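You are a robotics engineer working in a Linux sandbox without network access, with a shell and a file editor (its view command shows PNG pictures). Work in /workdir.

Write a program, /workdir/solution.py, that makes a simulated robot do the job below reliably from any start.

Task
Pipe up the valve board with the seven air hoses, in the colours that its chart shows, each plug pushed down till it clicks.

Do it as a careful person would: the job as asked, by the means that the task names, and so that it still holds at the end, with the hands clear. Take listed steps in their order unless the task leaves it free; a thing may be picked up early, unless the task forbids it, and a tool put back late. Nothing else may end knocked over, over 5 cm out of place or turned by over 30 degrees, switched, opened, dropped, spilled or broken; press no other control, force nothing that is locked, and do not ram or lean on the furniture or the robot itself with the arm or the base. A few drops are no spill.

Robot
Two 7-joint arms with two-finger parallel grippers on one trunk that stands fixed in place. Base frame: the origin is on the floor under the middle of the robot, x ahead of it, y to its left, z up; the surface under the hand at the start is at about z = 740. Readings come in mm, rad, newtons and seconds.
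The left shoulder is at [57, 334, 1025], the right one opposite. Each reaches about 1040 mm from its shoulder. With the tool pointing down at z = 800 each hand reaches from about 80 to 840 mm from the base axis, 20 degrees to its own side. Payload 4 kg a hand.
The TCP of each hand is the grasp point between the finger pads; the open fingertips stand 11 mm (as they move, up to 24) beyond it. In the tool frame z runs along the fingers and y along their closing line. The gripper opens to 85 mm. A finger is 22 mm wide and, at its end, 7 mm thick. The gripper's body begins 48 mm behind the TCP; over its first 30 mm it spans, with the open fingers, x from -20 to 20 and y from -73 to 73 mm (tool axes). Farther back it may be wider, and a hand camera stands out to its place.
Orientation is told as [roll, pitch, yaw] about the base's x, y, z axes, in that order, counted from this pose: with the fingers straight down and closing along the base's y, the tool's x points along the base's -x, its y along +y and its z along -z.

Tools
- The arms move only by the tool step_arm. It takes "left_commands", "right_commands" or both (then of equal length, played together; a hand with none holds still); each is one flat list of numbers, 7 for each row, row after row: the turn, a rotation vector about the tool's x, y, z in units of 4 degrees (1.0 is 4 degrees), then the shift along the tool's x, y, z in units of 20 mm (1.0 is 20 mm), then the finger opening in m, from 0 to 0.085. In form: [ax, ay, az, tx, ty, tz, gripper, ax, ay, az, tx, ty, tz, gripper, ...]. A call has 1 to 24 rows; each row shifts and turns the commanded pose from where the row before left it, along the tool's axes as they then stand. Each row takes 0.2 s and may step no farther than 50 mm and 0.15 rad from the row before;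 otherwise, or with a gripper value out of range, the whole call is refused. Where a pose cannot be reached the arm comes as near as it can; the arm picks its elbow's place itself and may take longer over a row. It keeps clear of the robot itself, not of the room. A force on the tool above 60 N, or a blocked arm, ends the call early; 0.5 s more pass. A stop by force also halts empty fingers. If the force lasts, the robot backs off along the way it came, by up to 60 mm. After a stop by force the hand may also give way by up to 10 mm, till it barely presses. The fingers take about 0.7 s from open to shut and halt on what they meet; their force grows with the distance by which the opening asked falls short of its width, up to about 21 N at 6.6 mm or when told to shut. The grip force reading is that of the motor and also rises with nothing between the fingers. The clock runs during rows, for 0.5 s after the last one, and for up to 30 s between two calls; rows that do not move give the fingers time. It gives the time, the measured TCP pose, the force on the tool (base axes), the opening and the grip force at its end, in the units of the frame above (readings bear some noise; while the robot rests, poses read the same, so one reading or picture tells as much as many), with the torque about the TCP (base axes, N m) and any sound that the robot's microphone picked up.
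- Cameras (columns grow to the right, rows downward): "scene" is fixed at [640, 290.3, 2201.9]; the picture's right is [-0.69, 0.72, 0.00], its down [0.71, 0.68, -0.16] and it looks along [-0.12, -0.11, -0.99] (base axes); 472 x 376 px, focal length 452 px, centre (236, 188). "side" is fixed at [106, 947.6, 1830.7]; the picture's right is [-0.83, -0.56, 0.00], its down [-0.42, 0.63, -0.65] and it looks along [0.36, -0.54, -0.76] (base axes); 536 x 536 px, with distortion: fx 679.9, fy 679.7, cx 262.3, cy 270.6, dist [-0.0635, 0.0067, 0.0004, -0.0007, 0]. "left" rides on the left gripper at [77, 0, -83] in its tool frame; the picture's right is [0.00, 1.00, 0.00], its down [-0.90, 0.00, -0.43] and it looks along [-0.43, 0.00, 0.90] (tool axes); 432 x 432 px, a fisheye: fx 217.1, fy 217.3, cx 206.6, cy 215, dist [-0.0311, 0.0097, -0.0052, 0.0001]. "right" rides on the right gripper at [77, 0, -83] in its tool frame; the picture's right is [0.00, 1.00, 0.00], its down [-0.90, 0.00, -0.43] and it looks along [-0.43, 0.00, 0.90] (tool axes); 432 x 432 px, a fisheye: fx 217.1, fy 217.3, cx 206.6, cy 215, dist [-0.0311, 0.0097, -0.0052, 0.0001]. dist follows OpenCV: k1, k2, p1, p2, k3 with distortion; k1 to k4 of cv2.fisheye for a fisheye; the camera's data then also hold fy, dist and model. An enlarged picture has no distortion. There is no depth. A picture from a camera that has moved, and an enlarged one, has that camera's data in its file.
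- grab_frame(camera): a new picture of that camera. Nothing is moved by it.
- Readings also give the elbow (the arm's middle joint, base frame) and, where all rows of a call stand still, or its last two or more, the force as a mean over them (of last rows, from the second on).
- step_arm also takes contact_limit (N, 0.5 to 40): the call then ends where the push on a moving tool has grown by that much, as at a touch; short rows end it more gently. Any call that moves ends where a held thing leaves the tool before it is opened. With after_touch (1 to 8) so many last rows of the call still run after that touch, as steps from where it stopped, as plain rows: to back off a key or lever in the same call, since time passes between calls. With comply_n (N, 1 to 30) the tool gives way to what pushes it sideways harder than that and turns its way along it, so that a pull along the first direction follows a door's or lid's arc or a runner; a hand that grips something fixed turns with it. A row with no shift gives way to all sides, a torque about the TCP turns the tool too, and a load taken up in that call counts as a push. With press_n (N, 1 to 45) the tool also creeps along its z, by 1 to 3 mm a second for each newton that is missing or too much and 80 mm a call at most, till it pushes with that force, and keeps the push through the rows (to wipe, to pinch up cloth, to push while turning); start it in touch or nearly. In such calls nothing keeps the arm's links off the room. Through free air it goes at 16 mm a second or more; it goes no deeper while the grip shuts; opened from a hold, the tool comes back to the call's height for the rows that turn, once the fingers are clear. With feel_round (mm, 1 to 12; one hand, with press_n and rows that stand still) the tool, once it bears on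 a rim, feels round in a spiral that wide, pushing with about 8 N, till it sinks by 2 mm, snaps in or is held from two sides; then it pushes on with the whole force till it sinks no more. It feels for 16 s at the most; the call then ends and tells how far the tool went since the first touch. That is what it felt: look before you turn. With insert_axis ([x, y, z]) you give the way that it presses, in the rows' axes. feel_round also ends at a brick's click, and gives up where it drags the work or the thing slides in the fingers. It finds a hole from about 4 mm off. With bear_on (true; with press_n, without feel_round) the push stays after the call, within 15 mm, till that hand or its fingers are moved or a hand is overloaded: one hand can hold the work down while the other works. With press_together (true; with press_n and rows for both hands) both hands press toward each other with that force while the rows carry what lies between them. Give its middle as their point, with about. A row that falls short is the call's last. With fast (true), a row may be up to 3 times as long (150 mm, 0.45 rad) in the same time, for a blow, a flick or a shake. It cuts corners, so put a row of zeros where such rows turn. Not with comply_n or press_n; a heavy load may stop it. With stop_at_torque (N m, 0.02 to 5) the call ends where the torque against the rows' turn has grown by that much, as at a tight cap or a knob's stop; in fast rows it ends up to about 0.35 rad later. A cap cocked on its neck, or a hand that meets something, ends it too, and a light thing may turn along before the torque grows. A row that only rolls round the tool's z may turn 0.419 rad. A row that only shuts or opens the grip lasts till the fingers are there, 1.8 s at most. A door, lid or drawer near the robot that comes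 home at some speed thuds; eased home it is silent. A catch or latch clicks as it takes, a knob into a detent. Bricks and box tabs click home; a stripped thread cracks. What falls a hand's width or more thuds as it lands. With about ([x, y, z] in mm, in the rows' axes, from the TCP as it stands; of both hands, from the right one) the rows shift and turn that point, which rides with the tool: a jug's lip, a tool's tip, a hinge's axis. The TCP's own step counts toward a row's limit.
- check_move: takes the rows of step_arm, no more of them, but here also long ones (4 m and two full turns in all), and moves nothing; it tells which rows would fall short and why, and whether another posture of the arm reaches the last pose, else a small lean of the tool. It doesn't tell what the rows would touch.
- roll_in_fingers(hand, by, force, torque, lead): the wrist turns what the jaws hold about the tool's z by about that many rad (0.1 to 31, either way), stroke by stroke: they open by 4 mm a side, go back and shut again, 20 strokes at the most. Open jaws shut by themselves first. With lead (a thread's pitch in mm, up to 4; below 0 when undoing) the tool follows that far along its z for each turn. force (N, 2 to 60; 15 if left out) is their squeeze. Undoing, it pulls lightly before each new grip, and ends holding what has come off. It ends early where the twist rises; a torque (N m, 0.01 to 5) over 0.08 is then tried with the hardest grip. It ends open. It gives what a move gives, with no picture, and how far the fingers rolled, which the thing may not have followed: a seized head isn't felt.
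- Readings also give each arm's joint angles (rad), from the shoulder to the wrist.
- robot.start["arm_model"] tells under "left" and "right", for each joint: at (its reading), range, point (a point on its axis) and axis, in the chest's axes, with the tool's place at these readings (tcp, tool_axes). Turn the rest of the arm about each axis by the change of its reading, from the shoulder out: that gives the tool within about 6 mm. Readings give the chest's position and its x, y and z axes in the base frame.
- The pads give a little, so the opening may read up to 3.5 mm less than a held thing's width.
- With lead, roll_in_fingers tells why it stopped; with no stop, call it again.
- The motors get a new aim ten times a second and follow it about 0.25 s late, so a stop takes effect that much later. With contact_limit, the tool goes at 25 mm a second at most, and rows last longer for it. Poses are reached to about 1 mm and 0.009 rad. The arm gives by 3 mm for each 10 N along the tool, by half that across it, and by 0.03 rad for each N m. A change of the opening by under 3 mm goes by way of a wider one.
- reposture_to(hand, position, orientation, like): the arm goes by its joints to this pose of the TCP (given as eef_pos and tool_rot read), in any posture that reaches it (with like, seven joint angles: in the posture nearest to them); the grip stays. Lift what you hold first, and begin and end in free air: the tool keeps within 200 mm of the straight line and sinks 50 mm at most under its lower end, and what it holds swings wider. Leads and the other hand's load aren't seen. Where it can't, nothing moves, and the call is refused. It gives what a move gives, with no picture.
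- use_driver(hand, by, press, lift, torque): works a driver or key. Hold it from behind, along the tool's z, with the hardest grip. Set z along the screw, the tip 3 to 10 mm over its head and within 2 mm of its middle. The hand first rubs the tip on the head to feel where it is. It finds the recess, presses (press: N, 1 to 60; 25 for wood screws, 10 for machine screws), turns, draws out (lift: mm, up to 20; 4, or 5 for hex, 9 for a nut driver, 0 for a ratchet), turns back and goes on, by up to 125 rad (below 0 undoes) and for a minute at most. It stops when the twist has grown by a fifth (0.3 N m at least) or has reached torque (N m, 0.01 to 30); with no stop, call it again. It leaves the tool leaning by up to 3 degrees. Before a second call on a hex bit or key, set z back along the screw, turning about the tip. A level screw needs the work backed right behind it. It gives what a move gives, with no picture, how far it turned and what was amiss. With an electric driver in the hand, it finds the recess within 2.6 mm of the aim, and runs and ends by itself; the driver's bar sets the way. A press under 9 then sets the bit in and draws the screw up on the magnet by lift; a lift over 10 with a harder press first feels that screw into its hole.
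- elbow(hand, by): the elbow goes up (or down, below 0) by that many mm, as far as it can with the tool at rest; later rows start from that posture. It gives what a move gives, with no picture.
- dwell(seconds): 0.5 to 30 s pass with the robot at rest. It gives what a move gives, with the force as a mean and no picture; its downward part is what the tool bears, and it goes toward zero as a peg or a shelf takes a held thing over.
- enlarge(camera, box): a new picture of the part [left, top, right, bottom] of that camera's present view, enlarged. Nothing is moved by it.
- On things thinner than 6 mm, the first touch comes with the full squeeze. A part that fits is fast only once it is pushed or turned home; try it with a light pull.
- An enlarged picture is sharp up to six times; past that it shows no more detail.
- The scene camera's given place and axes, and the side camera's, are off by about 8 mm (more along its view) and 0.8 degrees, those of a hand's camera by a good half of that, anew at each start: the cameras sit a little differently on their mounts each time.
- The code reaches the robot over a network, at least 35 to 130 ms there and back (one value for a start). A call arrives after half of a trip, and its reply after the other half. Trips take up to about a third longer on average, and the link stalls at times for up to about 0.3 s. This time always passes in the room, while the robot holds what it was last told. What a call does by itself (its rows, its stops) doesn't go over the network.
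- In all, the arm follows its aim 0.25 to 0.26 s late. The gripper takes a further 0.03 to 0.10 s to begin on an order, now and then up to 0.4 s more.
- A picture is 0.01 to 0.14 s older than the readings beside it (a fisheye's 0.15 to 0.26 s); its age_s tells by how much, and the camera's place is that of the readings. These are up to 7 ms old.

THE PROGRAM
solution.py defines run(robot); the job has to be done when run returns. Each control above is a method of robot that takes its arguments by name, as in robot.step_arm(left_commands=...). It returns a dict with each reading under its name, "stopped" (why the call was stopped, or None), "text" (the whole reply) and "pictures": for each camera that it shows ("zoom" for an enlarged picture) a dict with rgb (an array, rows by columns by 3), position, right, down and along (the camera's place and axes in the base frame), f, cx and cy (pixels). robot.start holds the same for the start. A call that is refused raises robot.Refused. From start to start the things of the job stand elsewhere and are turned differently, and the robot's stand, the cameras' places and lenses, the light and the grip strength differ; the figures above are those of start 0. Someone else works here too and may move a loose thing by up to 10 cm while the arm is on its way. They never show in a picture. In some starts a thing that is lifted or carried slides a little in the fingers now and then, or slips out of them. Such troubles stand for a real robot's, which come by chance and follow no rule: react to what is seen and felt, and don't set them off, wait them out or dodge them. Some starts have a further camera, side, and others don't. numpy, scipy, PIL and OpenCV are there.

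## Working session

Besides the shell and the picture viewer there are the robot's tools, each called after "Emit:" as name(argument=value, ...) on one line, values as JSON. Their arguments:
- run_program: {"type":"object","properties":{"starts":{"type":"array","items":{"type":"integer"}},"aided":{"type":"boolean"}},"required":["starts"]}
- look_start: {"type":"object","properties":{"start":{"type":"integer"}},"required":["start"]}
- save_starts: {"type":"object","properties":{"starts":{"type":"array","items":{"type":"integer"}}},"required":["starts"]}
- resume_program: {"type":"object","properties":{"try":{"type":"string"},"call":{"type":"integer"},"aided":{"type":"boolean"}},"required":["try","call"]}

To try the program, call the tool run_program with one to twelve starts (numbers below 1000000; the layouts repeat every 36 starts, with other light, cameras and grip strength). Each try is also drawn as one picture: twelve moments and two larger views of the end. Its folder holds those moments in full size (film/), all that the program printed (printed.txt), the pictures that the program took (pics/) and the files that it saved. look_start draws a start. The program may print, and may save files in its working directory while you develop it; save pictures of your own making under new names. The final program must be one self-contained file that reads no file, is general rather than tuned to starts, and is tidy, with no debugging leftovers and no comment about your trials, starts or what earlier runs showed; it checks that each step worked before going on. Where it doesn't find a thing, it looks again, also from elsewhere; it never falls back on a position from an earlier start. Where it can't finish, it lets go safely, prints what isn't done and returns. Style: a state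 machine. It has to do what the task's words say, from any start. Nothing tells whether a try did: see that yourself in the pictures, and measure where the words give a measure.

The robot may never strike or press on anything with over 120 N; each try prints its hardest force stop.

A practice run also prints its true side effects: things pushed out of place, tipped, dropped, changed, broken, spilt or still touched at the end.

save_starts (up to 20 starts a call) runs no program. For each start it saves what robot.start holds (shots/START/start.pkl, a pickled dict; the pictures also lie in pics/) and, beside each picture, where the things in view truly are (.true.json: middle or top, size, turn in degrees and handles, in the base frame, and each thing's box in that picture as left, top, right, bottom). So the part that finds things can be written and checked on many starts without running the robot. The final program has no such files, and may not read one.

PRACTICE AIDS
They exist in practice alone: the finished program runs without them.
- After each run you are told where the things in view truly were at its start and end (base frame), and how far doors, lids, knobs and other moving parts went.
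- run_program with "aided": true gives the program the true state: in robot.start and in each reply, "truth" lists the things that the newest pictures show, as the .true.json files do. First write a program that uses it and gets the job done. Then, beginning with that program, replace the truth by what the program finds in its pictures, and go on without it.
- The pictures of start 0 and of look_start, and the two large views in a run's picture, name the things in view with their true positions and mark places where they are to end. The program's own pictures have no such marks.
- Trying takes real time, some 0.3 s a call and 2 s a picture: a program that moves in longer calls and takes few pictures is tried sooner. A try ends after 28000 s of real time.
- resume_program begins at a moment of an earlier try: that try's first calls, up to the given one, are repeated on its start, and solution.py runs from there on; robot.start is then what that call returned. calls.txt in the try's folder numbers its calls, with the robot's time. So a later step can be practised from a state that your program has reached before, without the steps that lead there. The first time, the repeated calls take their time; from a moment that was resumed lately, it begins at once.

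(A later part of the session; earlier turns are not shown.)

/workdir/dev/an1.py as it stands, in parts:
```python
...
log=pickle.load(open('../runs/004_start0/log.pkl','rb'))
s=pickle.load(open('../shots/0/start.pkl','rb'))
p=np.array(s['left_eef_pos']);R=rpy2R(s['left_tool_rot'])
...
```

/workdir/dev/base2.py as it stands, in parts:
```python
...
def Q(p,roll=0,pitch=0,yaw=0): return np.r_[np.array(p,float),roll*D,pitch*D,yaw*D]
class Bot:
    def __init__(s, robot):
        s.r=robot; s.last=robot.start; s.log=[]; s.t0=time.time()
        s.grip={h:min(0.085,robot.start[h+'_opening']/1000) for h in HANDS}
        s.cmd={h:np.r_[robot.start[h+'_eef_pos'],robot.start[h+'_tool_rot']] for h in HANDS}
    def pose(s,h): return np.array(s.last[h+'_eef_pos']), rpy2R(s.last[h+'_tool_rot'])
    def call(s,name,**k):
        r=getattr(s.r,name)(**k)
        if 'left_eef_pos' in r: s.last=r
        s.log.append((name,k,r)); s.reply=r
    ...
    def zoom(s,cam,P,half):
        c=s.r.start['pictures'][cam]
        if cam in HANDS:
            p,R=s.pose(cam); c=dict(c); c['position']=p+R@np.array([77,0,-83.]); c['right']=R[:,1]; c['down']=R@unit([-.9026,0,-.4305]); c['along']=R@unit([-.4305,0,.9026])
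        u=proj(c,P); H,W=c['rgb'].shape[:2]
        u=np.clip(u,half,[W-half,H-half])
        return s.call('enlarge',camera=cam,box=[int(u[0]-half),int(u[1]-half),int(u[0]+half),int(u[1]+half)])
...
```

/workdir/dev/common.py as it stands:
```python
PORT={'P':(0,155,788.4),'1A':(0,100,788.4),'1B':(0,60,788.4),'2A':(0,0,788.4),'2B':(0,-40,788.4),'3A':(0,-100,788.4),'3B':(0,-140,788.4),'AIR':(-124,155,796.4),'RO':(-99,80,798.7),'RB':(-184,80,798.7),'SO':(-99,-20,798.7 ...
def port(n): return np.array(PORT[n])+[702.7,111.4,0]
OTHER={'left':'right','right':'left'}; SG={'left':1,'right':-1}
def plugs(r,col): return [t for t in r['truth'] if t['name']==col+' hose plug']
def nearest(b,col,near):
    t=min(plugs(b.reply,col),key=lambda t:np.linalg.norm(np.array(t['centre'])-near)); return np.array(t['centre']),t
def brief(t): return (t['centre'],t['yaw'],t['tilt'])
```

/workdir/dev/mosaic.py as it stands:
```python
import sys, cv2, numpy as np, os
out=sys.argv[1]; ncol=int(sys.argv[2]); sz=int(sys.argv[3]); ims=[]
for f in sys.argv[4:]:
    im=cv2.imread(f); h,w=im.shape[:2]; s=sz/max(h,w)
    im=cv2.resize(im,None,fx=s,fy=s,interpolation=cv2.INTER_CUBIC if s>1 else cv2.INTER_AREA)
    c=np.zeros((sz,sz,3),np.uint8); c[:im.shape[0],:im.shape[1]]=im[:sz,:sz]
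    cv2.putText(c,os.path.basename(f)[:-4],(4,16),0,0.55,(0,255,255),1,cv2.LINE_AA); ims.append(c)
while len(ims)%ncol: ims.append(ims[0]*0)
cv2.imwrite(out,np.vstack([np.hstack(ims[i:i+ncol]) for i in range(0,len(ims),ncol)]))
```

```bash
cd /workdir; python3 - <<'E'
import pickle,re
s=pickle.load(open('shots/0/start.pkl','rb'))
c={k:{a:(b.tolist() if hasattr(b,'tolist') else b) for a,b in v.items() if a!='rgb'} for k,v in s['pictures'].items()}
for k in c: c[k]['shape']=s['pictures'][k]['rgb'].shape[:2]
print(c)
t=open('dev/base2.py').read()
t=t.replace("class Bot:","CAM0=%r\nclass Bot:"%c)
t=t.replace("c=s.r.start['pictures'][cam]","c={k:(np.array(v) if isinstance(v,list) else v) for k,v in CAM0[cam].items()}").replace("H,W=c['rgb'].shape[:2]","H,W=c['shape']")
open('dev/base2.py','w').write(t)
E
cat dev/base2.py dev/common.py dev/p3.py > solution.py
```

```text
{'scene': {'position': [640.0, 290.3, 2201.9], 'right': [-0.6922, 0.7217, 0.0], 'down': [0.7119, 0.6828, -0.1641], 'along': [-0.1184, -0.1136, -0.9864], 'f': 452.1, 'cx': 236.0, 'cy': 188.0, 'age_s': 0.078, 'shape': (376, 472)}, 'right': {'position': [371.5, -100.0, 1153.7], 'right': [-0.0002, 1.0, -0.0006], 'down': [0.9029, 0.0004, 0.4297], 'along': [0.4297, -0.0005, -0.9029], 'f': 217.1, 'cx': 206.6, 'cy': 215.0, 'fy': 217.3, 'dist': [-0.0311, 0.0097, -0.0052, 0.0001], 'model': 'fisheye', 'age_s': 0.211, 'shape': (432, 432)}, 'left': {'position': [387.0, 283.0, 1145.1], 'right': [-0.0008, 1.0, -0.0012], 'down': [0.9024, 0.0012, 0.4308], 'along': [0.4308, -0.0007, -0.9024], 'f': 217.1, 'cx': 206.6, 'cy': 215.0, 'fy': 217.3, 'dist': [-0.0311, 0.0097, -0.0052, 0.0001], 'model': 'fisheye', 'age_s': 0.198, 'shape': (432, 432)}, 'side': {'position': [106.0, 947.6, 1830.7], 'right': [-0.83, -0.5577, 0.0], 'down':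 [-0.4233, 0.6301, -0.651], 'along': [0.3631, -0.5404, -0.7591], 'f': 679.9, 'cx': 262.3, 'cy': 270.6, 'fy': 679.7, 'dist': [-0.0635, 0.0067, 0.0004, -0.0007, 0.0], 'model': 'radial', 'age_s': 0.056, 'shape': (536, 536)}}
```

Emit:
resume_program(try="008_start0", call=75, aided=true)

```text
start 0: the program ran to its end; ended at 95 s after 30 calls; force stops 0; side effects: none; picture: runs/011_start0/film.png
truly, at the start (base frame, mm): red air hose middle [450.0, 495.0, 743.0]; red hose plug middle [413.0, 388.0, 746.0], turned 170.0 degrees; red hose plug middle [452.0, 381.0, 746.0], turned -9.0 degrees; blue air hose middle [527.0, 491.0, 743.0]; blue hose plug middle [537.0, 378.0, 746.0], turned -165.0 degrees; blue hose plug middle [575.0, 389.0, 746.0], turned 16.0 degrees; blue air hose middle [585.0, -247.0, 743.0]; blue hose plug middle [593.0, -133.0, 746.0], turned 165.0 degrees; blue hose plug middle [632.0, -143.0, 746.0], turned -14.0 degrees; blue air hose middle [786.0, 474.0, 743.0]; blue hose plug middle [761.0, 363.0, 746.0], turned 177.0 degrees; blue hose plug middle [800.0, 361.0, 746.0], turned -2.0 degrees; white air hose middle [510.0, -247.0, 743.0]; white hose plug middle [486.0, -136.0, 746.0], turned -178.0 degrees; white hose plug middle [526.0, -134.0, 746.0], turned -178.0 degrees; white air hose middle [628.0, 518.0, 743.0]
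truly, at the end (base frame, mm): red air hose middle [626.0, 152.0, 847.0]; red hose plug middle [580.0, 265.0, 808.0], turned -155.0 degrees; red hose plug middle [704.0, 110.0, 801.0], turned 150.0 degrees; blue air hose middle [527.0, 491.0, 743.0]; blue hose plug middle [537.0, 378.0, 747.0], turned -167.0 degrees; blue hose plug middle [575.0, 389.0, 746.0], turned 16.0 degrees; blue air hose middle [585.0, -247.0, 743.0]; blue hose plug middle [593.0, -133.0, 746.0], turned 165.0 degrees; blue hose plug middle [632.0, -143.0, 746.0], turned -14.0 degrees; blue air hose middle [786.0, 474.0, 743.0]; blue hose plug middle [761.0, 363.0, 746.0], turned 177.0 degrees; blue hose plug middle [800.0, 361.0, 746.0], turned -2.0 degrees; white air hose middle [510.0, -247.0, 743.0]; white hose plug middle [486.0, -136.0, 746.0], turned -178.0 degrees; white hose plug middle [526.0, -134.0, 746.0], turned -178.0 degrees; white air hose middle [628.0, 518.0, 743.0]
 71.9    4  l [493. 342. 835.] [  0.   0. 152.] err [ 1.1 -1.6  0. ] 0.006 F [1.5, -0.9, 0.6] op 21.7 0.1
 71.9    4  r [ 520. -150. 1000.] [   0.  -30. -260.] err [-1.6  0.2  2.2] 0.004 F [-0.3, 0.4, -0.2] op 85.1 0.0
 73.9    6  l [493. 342. 765.] [  0.   0. 152.] err [ 2.7 -1.4  0.6] 0.007 F [0.4, 0.1, 0.1] op 21.7 0.0
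 74.9    8 grip l [493. 342. 765.] [  0.   0. 152.] err [ 3.4 -2.2  0.9] 0.007 F [-0.8, -0.3, 1.1] op 12.6 20.7
 78.7   13  l [685. 228. 928.] [  0.  60. 100.] err [1.  0.2 1.5] 0.0 F [-0.6, 0.0, 1.1] op 12.6 20.7
 78.7   13  r [693. 113. 941.] [   0.  -60. -260.] err [-1.3  1.4  2. ] 0.003 F [0.7, -0.3, 0.2] op 30.8 0.1
([691.0, 201.0, 938.0], 163.0, 28)
 80.8   19  r [693. 183. 951.] [   0.  -60. -260.] err [-1.9  0.4  0.6] 0.003 F [0.8, -0.3, 0.6] op 30.8 0.0
([691.0, 201.0, 938.0], 163.0, 28)
 82.0   22 grip r [693. 183. 951.] [   0.  -60. -260.] err [-0.5 -0.5  0.7] 0.005 F [3.3, 1.0, -0.4] op 13.1 21.3
([689.0, 200.0, 938.0], 163.0, 28)
 83.1   26 grip l [685. 228. 928.] [  0.  60. 100.] err [ 0.3 -0.4  1.1] 0.006 F [0.1, -0.5, -0.5] op 22.5 0.1
([688.0, 201.0, 938.0], 163.0, 28)
 84.8   29  l [665. 328. 998.] [  0.  60. 100.] err [ 0.7 -0.1  1.9] 0.006 F [0.2, -0.6, -0.4] op 22.5 0.1
 86.8   32  r [704. 101. 841.] [   0.  -30. -270.] err [-0.4  0.8  2.8] 0.005 F [-0.6, 1.3, 0.4] op 12.9 21.0
[703.6  110.25 788.4 ] ([703.0, 110.0, 822.0], 150.0, 2)
  >> heard: snap
  STOP stopped in row 10 (right hand): the force on the tool changed by as much as was asked; the commanded pose now 
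 89.7   38  r [704. 101. 820.] [   0.  -30. -270.] err [0.3 0.9 0. ] 0.012 F [1.6, 0.6, 0.4] op 12.9 21.0
[703.6  110.25 788.4 ] ([704.0, 111.0, 800.0], 149.0, 1)
 91.1   40  r [704. 101. 818.] [   0.  -30. -270.] err [0.2 0.9 2.7] 0.011 F [2.6, 0.4, 3.0] op 12.9 21.0
 92.5   42 grip r [704. 101. 818.] [   0.  -30. -270.] err [0.1 0.9 2.6] 0.011 F [-0.4, 0.1, 0.3] op 23.6 0.0
 94.8   45  r [704.  41. 918.] [   0.  -30. -270.] err [-2.7  1.  -1.7] 0.004 F [0.0, -0.1, 0.0] op 23.6 0.0
```

```bash
cd /workdir; ls runs/011_start0/pics; python3 dev/mosaic.py v/m.png 5 320 runs/011_start0/pics/*zoom*.png
```

```text
092_zoom.json
092_zoom.png
094_zoom.json
094_zoom.png
097_zoom.json
097_zoom.png
099_zoom.json
099_zoom.png
100_zoom.json
100_zoom.png
101_zoom.json
101_zoom.png
104_zoom.json
104_zoom.png
105_zoom.json
105_zoom.png
107_zoom.json
107_zoom.png
108_zoom.json
108_zoom.png
109_zoom.json
109_zoom.png
112_zoom.json
112_zoom.png
115_zoom.json
115_zoom.png
117_zoom.json
117_zoom.png
122_zoom.json
122_zoom.png
123_zoom.json
123_zoom.png
```

View /workdir/v/m.png

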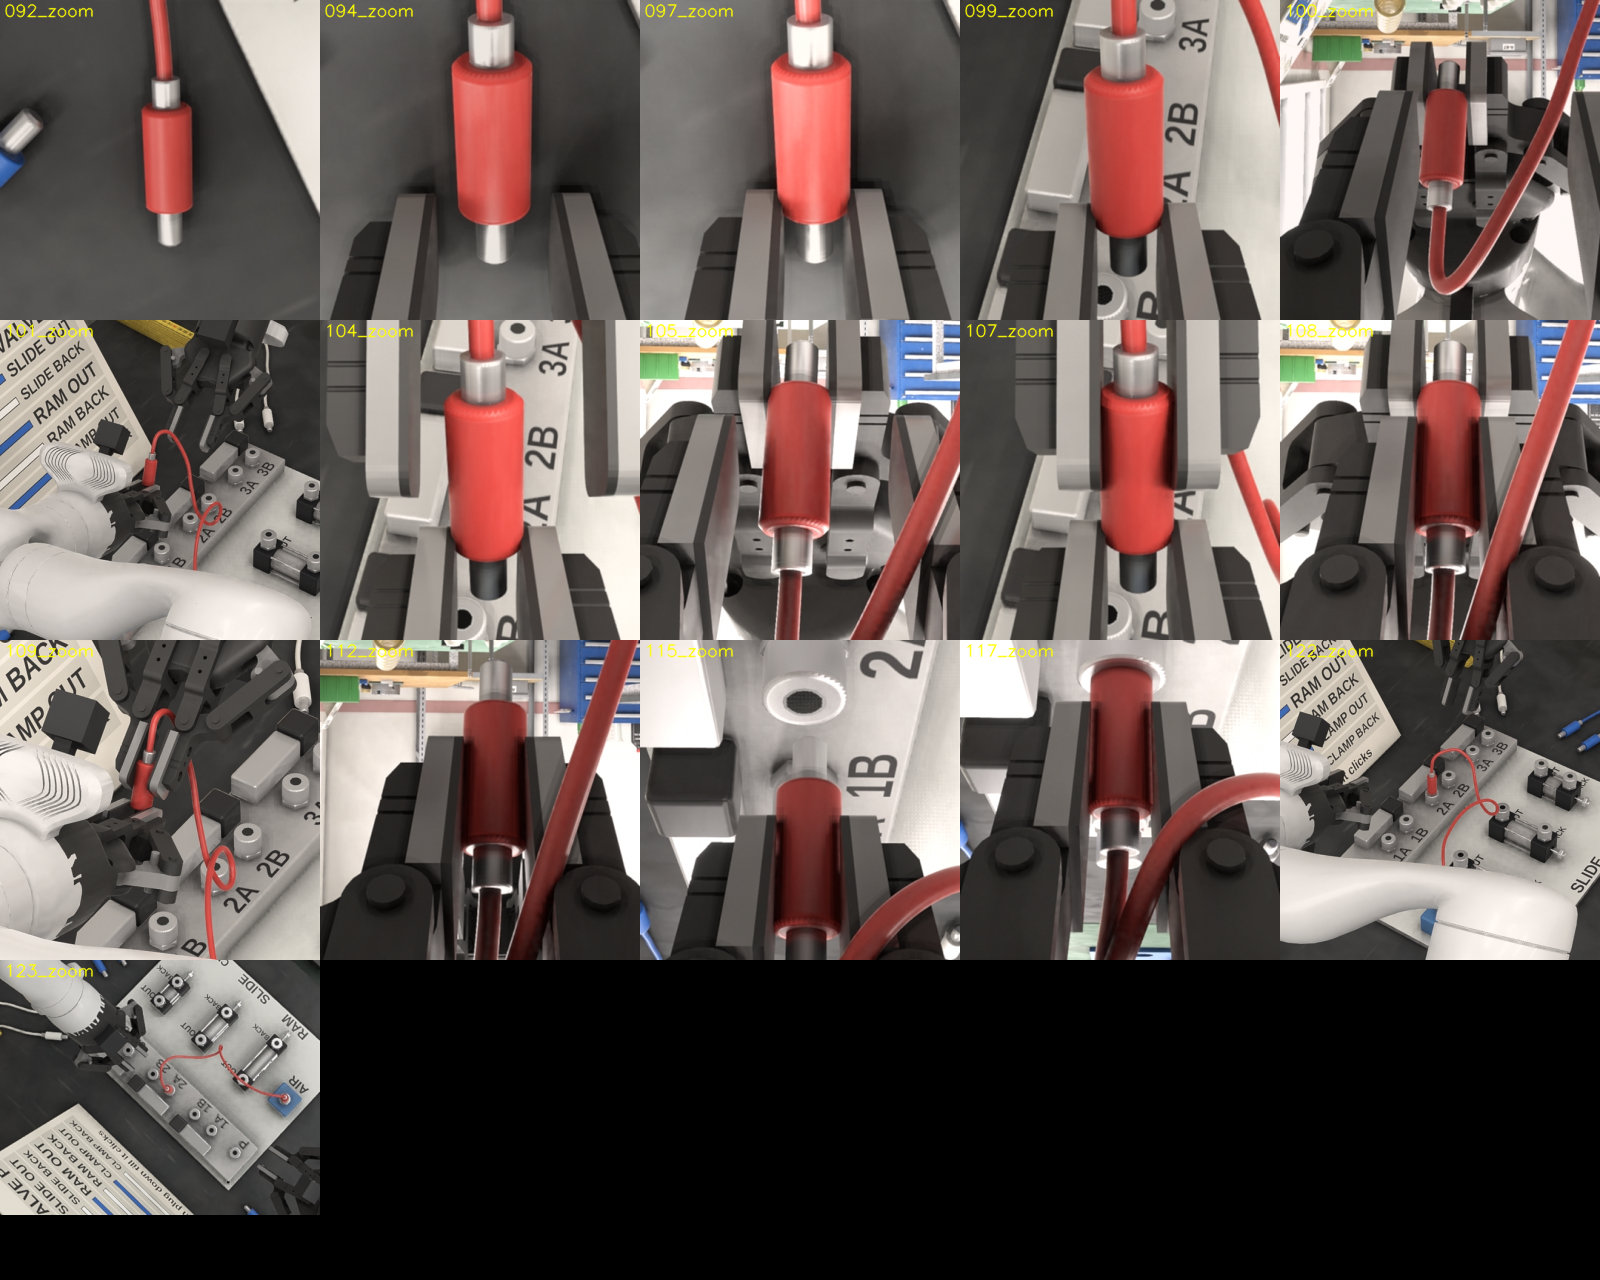

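```bash
cd /workdir; python3 dev/mosaic.py v/m.png 6 260 $(for i in 1 4 7 10 13 16 19 22 25 28 31 34; do echo shots/$i/pics/000_left.png shots/$i/pics/000_right.png; done); cat dev/an2.py; cat dev/an3.py
```

```text
from base import *
from scipy.optimize import least_squares
log=pickle.load(open('../runs/005_start0/log.pkl','rb'))
views=[];last=None
for name,k,r in log:
    if name=='step_arm': last=r
    elif k.get('camera')=='left':
        c=list(r['pictures'].values())[0]
        views.append((c,np.array(last['left_eef_pos']),rpy2R(last['left_tool_rot'])))
for c,p,R in views[::5]:
    M=np.column_stack([c['right'],c['down'],c['along']])
    print(np.round(R.T@(c['position']-p),2),np.round(logR(R.T@M),4))
def ray(c,u):
    x=(u[...,0]-c['cx'])/c['f']; y=(u[...,1]-c['cy'])/c.get('fy',c['f'])
    return x[...,None]*c['right']+y[...,None]*c['down']+c['along']
obs=[]
for vi,(c,p,R) in enumerate(views):
    if c.get('model'): continue
    g=cv2.cvtColor(c['rgb'],cv2.COLOR_RGB2GRAY)
    found=[]
    for th in range(50,200,10):
        cs,_=cv2.findContours((g<th).astype(np.uint8),cv2.RETR_LIST,cv2.CHAIN_APPROX_NONE)
        for q in cs:
            A=cv2.contourArea(q)
            if A<80 or A>3000: continue
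            e=cv2.fitEllipse(q)
            if min(e[1])<3 or abs(A/(np.pi*e[1][0]*e[1][1]/4)-1)>0.02: continue
            if g[int(np.clip(e[0][1],0,431)),int(np.clip(e[0][0],0,431))]>=th: continue
            found.append((e[0][0],e[0][1],e[1][0],e[1][1]))
    found=np.array(found)
    while len(found):
        m=np.hypot(*(found[:,:2]-found[0,:2]).T)<4
        f=np.median(found[m],0); n=m.sum(); found=found[~m]
        if n>=2:
            d=ray(c,f[:2]); P=c['position']+d*(788-c['position'][2])/d[2]
            obs.append((vi,f,P))
pickle.dump((views,obs),open('obs.pkl','wb'))
from base import *
from scipy.optimize import least_squares
views,obs=pickle.load(open('obs.pkl','rb'))
names=['P','1A','1B','2A','2B','3A','3B','AIR','RO','RB','SO','SB','CO','CB','s1','s2']
init=np.array([[702,268],[702,213],[702,172],[702,112],[702,72],[702,12],[703,-29],[577,275],[604,196],[514,196],[604,91],[535,91],[604,-16],[556,-16],[480,270],[482,-34]],float)
X0=np.c_[init,np.full(16,788.)]; X0[14:,2]=750
O=[(vi,f[:2],np.argmin(np.linalg.norm(init-P[:2],axis=1))) for vi,f,P in obs]
def camof(c,m):
    M=np.column_stack([c['right'],c['down'],c['along']]); c=dict(c)
    c['position']=c['position']+M@m[:3]; M=M@rv(m[3:6]); c['right'],c['down'],c['along']=M.T
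    return c
def res(x):
    X=x[7:].reshape(-1,3); out=[]
    for vi,u,k in O:
        c=camof(views[vi][0],x[:6]); c['f']=c['f']*(1+x[6])
        out.append((proj(c,X[k])-u)/c['f']*1000)
    return np.r_[np.ravel(out),x[:3]/40]
s=least_squares(res,np.r_[np.zeros(7),X0.ravel()],loss='soft_l1',f_scale=0.5,x_scale='jac')
print(s.x[:7],np.median(np.abs(s.fun)),np.percentile(np.abs(s.fun),95))
cov=np.linalg.inv(s.jac.T@s.jac)*np.median(np.abs(s.fun))**2*2.2
print(np.sqrt(np.diag(cov))[:10])
X=s.x[7:].reshape(-1,3)
d=unit((X[0]-X[6])[:2]); ex=np.array([d[1],-d[0]])
for n,P in zip(names,X): print(n,np.round(P,2),np.round([(P-X[3])[:2]@ex,(P-X[3])[:2]@d],2))
pickle.dump((s.x[:7],X),open('ba.pkl','wb'))
for (vi,f,P),(_,u,k) in list(zip(obs,O))[:12]:
    c=camof(views[vi][0],s.x[:6]); print(names[k],f[2:]/c['f']*((X[k]-c['position'])@c['along']))
```

View /workdir/v/m.png

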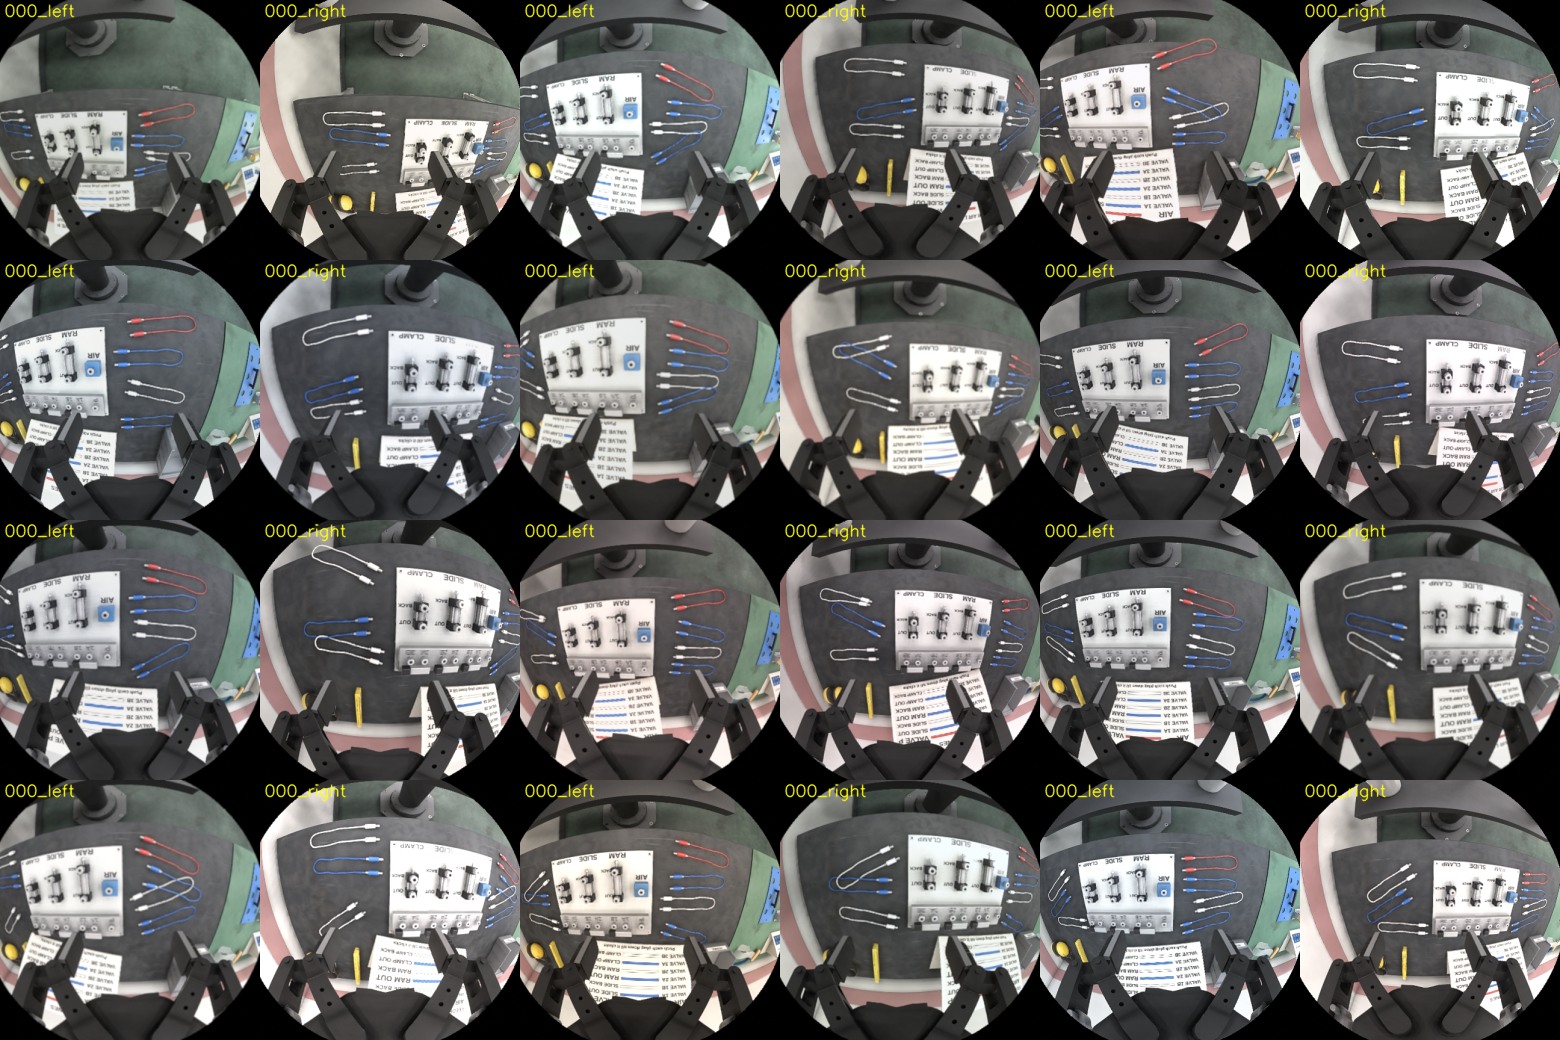

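```bash
mkdir -p /workdir/src; cd /workdir; cat > src/a_geometry.py <<'E'
import cv2
import numpy as np
from scipy.optimize import least_squares
from scipy.spatial.transform import Rotation

DEG = np.pi / 180
UP = np.array([0.0, 0.0, 1.0])
HANDS = ("left", "right")
OTHER = {"left": "right", "right": "left"}
SIDE = {"left": 1, "right": -1}

# The chart: the two ports of each line and its hose's colour, in the order of work.
CHART = [("2A", "RAM OUT", "blue"), ("2B", "RAM BACK", "white"), ("1B", "SLIDE BACK", "white"),
         ("3A", "CLAMP OUT", "blue"), ("1A", "SLIDE OUT", "blue"), ("3B", "CLAMP BACK", "white"),
         ("P", "AIR", "red")]

# The board: x and y from port 2A (x toward the chart), z as in the base frame.
TABLE_Z = 740.0
PLATE_Z = 750.0
PLATE = (-245.0, 45.0, -185.0, 190.0)
PORTS = {"P": (0, 155, 788.4), "1A": (0, 100, 788.4), "1B": (0, 60, 788.4), "2A": (0, 0, 788.4),
         "2B": (0, -40, 788.4), "3A": (0, -100, 788.4), "3B": (0, -140, 788.4),
         "AIR": (-124, 155, 796.4), "RAM OUT": (-99, 80, 798.7), "RAM BACK": (-184, 80, 798.7),
         "SLIDE OUT": (-99, -20, 798.7), "SLIDE BACK": (-164, -20, 798.7),
         "CLAMP OUT": (-99, -120, 798.7), "CLAMP BACK": (-144, -120, 798.7)}
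HOLE_R = 4.0

# The hand camera in the tool frame: its place and its right, down and along axes as columns.
CAMERA_AT = np.array([77.0, 0.0, -83.0])
CAMERA_AXES = np.array([[0, -0.9026, -0.4305], [1, 0, 0], [0, -0.4305, 0.9026]])


def unit(v):
    v = np.asarray(v, float)
    return v / np.linalg.norm(v, axis=-1, keepdims=True)


def length(v):
    return float(np.linalg.norm(v))


def turn(vector):
    return Rotation.from_rotvec(vector).as_matrix()


def turn_vector(matrix):
    return Rotation.from_matrix(matrix).as_rotvec()


def angle_between(a, b):
    return float(np.degrees(np.arccos(np.clip(unit(a) @ unit(b), -1, 1))))


def heading(degrees):
    return np.array([np.cos(degrees * DEG), np.sin(degrees * DEG), 0.0])


def azimuth(v):
    return float(np.degrees(np.arctan2(v[1], v[0])))


def tool_axes(angles):
    """The tool's axes for [roll, pitch, yaw] in degrees."""
    return Rotation.from_euler("xyz", angles, degrees=True).as_matrix() * [-1, 1, -1]


def pose(point, pitch, yaw, tool_point=(0, 0, 0), roll=0.0):
    """The pose [x, y, z, roll, pitch, yaw] that brings a point of the tool to a point of the room."""
    angles = [roll, pitch, yaw]
    return np.r_[np.asarray(point, float) - tool_axes(angles) @ tool_point, angles]


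def shifted(q, by):
    return q + np.r_[by, 0, 0, 0]


class Board:
    """Where the valve board lies."""

    def __init__(self, x, y, yaw, z=0.0):
        self.origin = np.array([x, y, z], float)
        self.yaw = yaw
        self.axes = turn(UP * yaw * DEG)

    def to_base(self, points):
        return np.asarray(points, float) @ self.axes.T + self.origin

    def to_board(self, points):
        return (np.asarray(points, float) - self.origin) @ self.axes

    def port(self, name):
        return self.to_base(PORTS[name])


class View:
    """A picture with its camera's place, axes and lens."""

    def __init__(self, picture, position=None, axes=None):
        self.lens = picture
        self.rgb = picture["rgb"]
        self.f = picture["f"]
        self.focal = np.array([picture["f"], picture.get("fy", picture["f"])])
        self.centre = np.array([picture["cx"], picture["cy"]])
        self.fisheye = picture.get("model") == "fisheye"
        self.position = np.array(picture["position"]) if position is None else position
        self.axes = np.column_stack([picture[k] for k in ("right", "down", "along")]) if axes is None else axes

    def project(self, points):
        d = (np.asarray(points, float) - self.position) @ self.axes
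        if not self.fisheye:
            return self.centre + self.focal * d[..., :2] / np.maximum(d[..., 2:], 1e-3)
        r = np.maximum(np.hypot(d[..., 0], d[..., 1]), 1e-9)
        t = np.minimum(np.arctan2(r, d[..., 2]), 1.5)
        bent = t * np.polyval(np.r_[self.lens["dist"][::-1], 1], t * t)
        return self.centre + self.focal * d[..., :2] * (bent / r)[..., None]

    def shows(self, pixels, margin=2):
        height, width = self.rgb.shape[:2]
        inside = np.all((pixels >= margin) & (pixels <= np.array([width, height]) - 1 - margin), axis=-1)
        if self.fisheye:
            inside &= np.linalg.norm(pixels - self.centre, axis=-1) < 0.5 * width
        return inside

    def sample(self, image, pixels):
        """Values of an image of this view at an array (rows, columns, 2) of pixel places."""
        places = (pixels - PIXEL_SHIFT).astype(np.float32)
        return cv2.remap(image, places[..., 0], places[..., 1], cv2.INTER_LINEAR, borderMode=cv2.BORDER_REPLICATE)


PIXEL_SHIFT = 0.0


def level_grid(low, high, z, cell):
    """Points of a level plane; rows run along x and columns along y."""
    x, y = np.meshgrid(np.arange(low[0], high[0], cell), np.arange(low[1], high[1], cell), indexing="ij")
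    return np.dstack([x, y, np.full_like(x, z, dtype=float)])
E
cat > src/b_board.py <<'E'


def find_board(views):
    """Rough place of the board, a light plate on a dark table with a blue block, and how well it matches."""
    cell = 4.0
    grid = level_grid((100, -700), (1200, 700), PLATE_Z, cell)
    light, blue, count = (np.zeros(grid.shape[:2], np.float32) for _ in range(3))
    for view in views:
        pixels = view.project(grid)
        seen = view.shows(pixels)
        grey = view.sample(view.rgb, pixels).min(axis=2).astype(np.float32)
        light += seen * np.clip((grey - 125) / 30, -1, 1)
        rgb = view.sample(view.rgb, view.project(grid + UP * 30)).astype(np.float32)
        blue += seen * np.clip((rgb[..., 2] - rgb[..., 0] - 20) / 30, 0, 1)
        count += seen
    light, blue = light / np.maximum(count, 1), blue / np.maximum(count, 1)
    half = 80
    spots = level_grid((-half * cell,) * 2, ((half + 1) * cell,) * 2, 0, cell)
    best = (-np.inf, None)
    for yaw in np.arange(-30, 30.1, 2):
        x, y, _ = np.moveaxis(Board(0, 0, yaw).to_board(spots), 2, 0)
        depth = np.minimum(x - PLATE[0], np.minimum(y - PLATE[2], PLATE[3] - y))
        rim = (np.sign(depth) * (np.abs(depth) < 24) * (x < -20)).astype(np.float32)
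        block = (np.hypot(x - PORTS["AIR"][0], y - PORTS["AIR"][1]) < 22).astype(np.float32)
        score = (cv2.filter2D(light, -1, rim / np.abs(rim).sum(), borderType=cv2.BORDER_CONSTANT)
                 + 0.3 * cv2.filter2D(blue, -1, block / block.sum(), borderType=cv2.BORDER_CONSTANT))
        i, j = np.unravel_index(score.argmax(), score.shape)
        if score[i, j] > best[0]:
            best = (float(score[i, j]), Board(*grid[i, j, :2], yaw))
    return best[1], best[0]
E
cat > dev/lib.py <<'E'
import glob,pickle,json,time
_src=''.join(open(f).read() for f in sorted(glob.glob('/workdir/src/[a-y]_*.py')))
open('/tmp/lib_all.py','w').write(_src)
exec(compile(_src,'/tmp/lib_all.py','exec'),globals())
def shot(i): return pickle.load(open('/workdir/shots/%d/start.pkl'%i,'rb'))
def tile(ims,n,name='/workdir/v/m.png'):
    ims=list(ims)
    while len(ims)%n: ims.append(np.zeros_like(ims[0]))
    cv2.imwrite(name,np.vstack([np.hstack(ims[i:i+n]) for i in range(0,len(ims),n)])[...,::-1])
E
cat > dev/t1.py <<'E'
from lib import *
ims=[];B={}
for i in range(36):
    s=shot(i); V=[View(s['pictures'][h]) for h in HANDS]; t=time.time()
    b,sc=find_board(V); B[i]=(b.origin[0],b.origin[1],b.yaw); print(i,b.origin[:2],b.yaw,round(sc,2),round(time.time()-t,1),end=' | ')
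    if i%6==1:
        g=b.to_base(level_grid((-450,-900),(500,900),740,2.3))[::-1,::-1]
        v=View(s['pictures']['scene']); im=v.sample(v.rgb,v.project(g))
        for k in range(-800,900,200): cv2.line(im,(int((900-k)/2.3),0),(int((900-k)/2.3),500),(255,255,0) if k else (0,255,0))
        for k in range(-400,500,200): cv2.line(im,(0,int((500-k)/2.3)),(900,int((500-k)/2.3)),(255,255,0) if k else (0,255,0))
        ims.append(im)
tile(ims,2); pickle.dump(B,open('boards.pkl','wb'))
E
cd dev; python3 t1.py
```

```text
0 [696. 112.] 0.0 0.93 0.4 | 1 [752. 112.] 0.0 0.95 0.4 | 2 [700.  64.] 0.0 1.02 0.4 | 3 [656. -88.] 0.0 0.8 0.4 | 4 [604. -40.] 0.0 1.04 0.4 | 5 [604.  12.] 0.0 0.85 0.4 | 6 [700.  60.] 0.0 1.01 0.4 | 7 [596.  56.] 0.0 0.94 0.4 | 8 [596. -32.] 0.0 0.98 0.4 | 9 [608.  64.] 0.0 0.83 0.4 | 10 [652. -36.] 0.0 0.98 0.4 | 11 [700.  56.] 0.0 0.9 0.4 | 12 [652. -84.] 0.0 0.88 0.4 | 13 [648.  64.] 0.0 1.02 0.4 | 14 [656.  68.] 2.0 0.94 0.4 | 15 [700.  12.] 0.0 0.96 0.4 | 16 [644. -88.] 0.0 0.81 0.4 | 17 [700.  64.] 0.0 1.01 0.5 | 18 [700.  68.] 0.0 1.0 0.4 | 19 [604.  12.] 0.0 1.06 0.4 | 20 [604.  64.] 0.0 1.11 0.5 | 21 [656. -84.] 0.0 0.91 0.5 | 22 [600.  68.] 2.0 0.92 0.4 | 23 [596. -44.] 0.0 0.95 0.4 | 24 [600. -44.] 0.0 0.88 0.4 | 25 [604. -92.] 0.0 1.02 0.4 | 26 [704.  56.] 0.0 1.11 0.4 | 27 [608. -36.] 0.0 0.82 0.4 | 28 [652.  16.] 0.0 0.88 0.5 | 29 [700.  12.] 0.0 0.97 0.4 | 30 [704.  60.] 0.0 0.96 0.4 | 31 [604. -44.] 0.0 1.06 0.4 | 32 [596.   8.] 0.0 1.07 0.4 | 33 [604. -44.] 0.0 0.96 0.4 | 34 [604.  16.] 2.0 0.81 0.4 | 35 [652.  16.] 2.0 0.91 0.5 | 
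```

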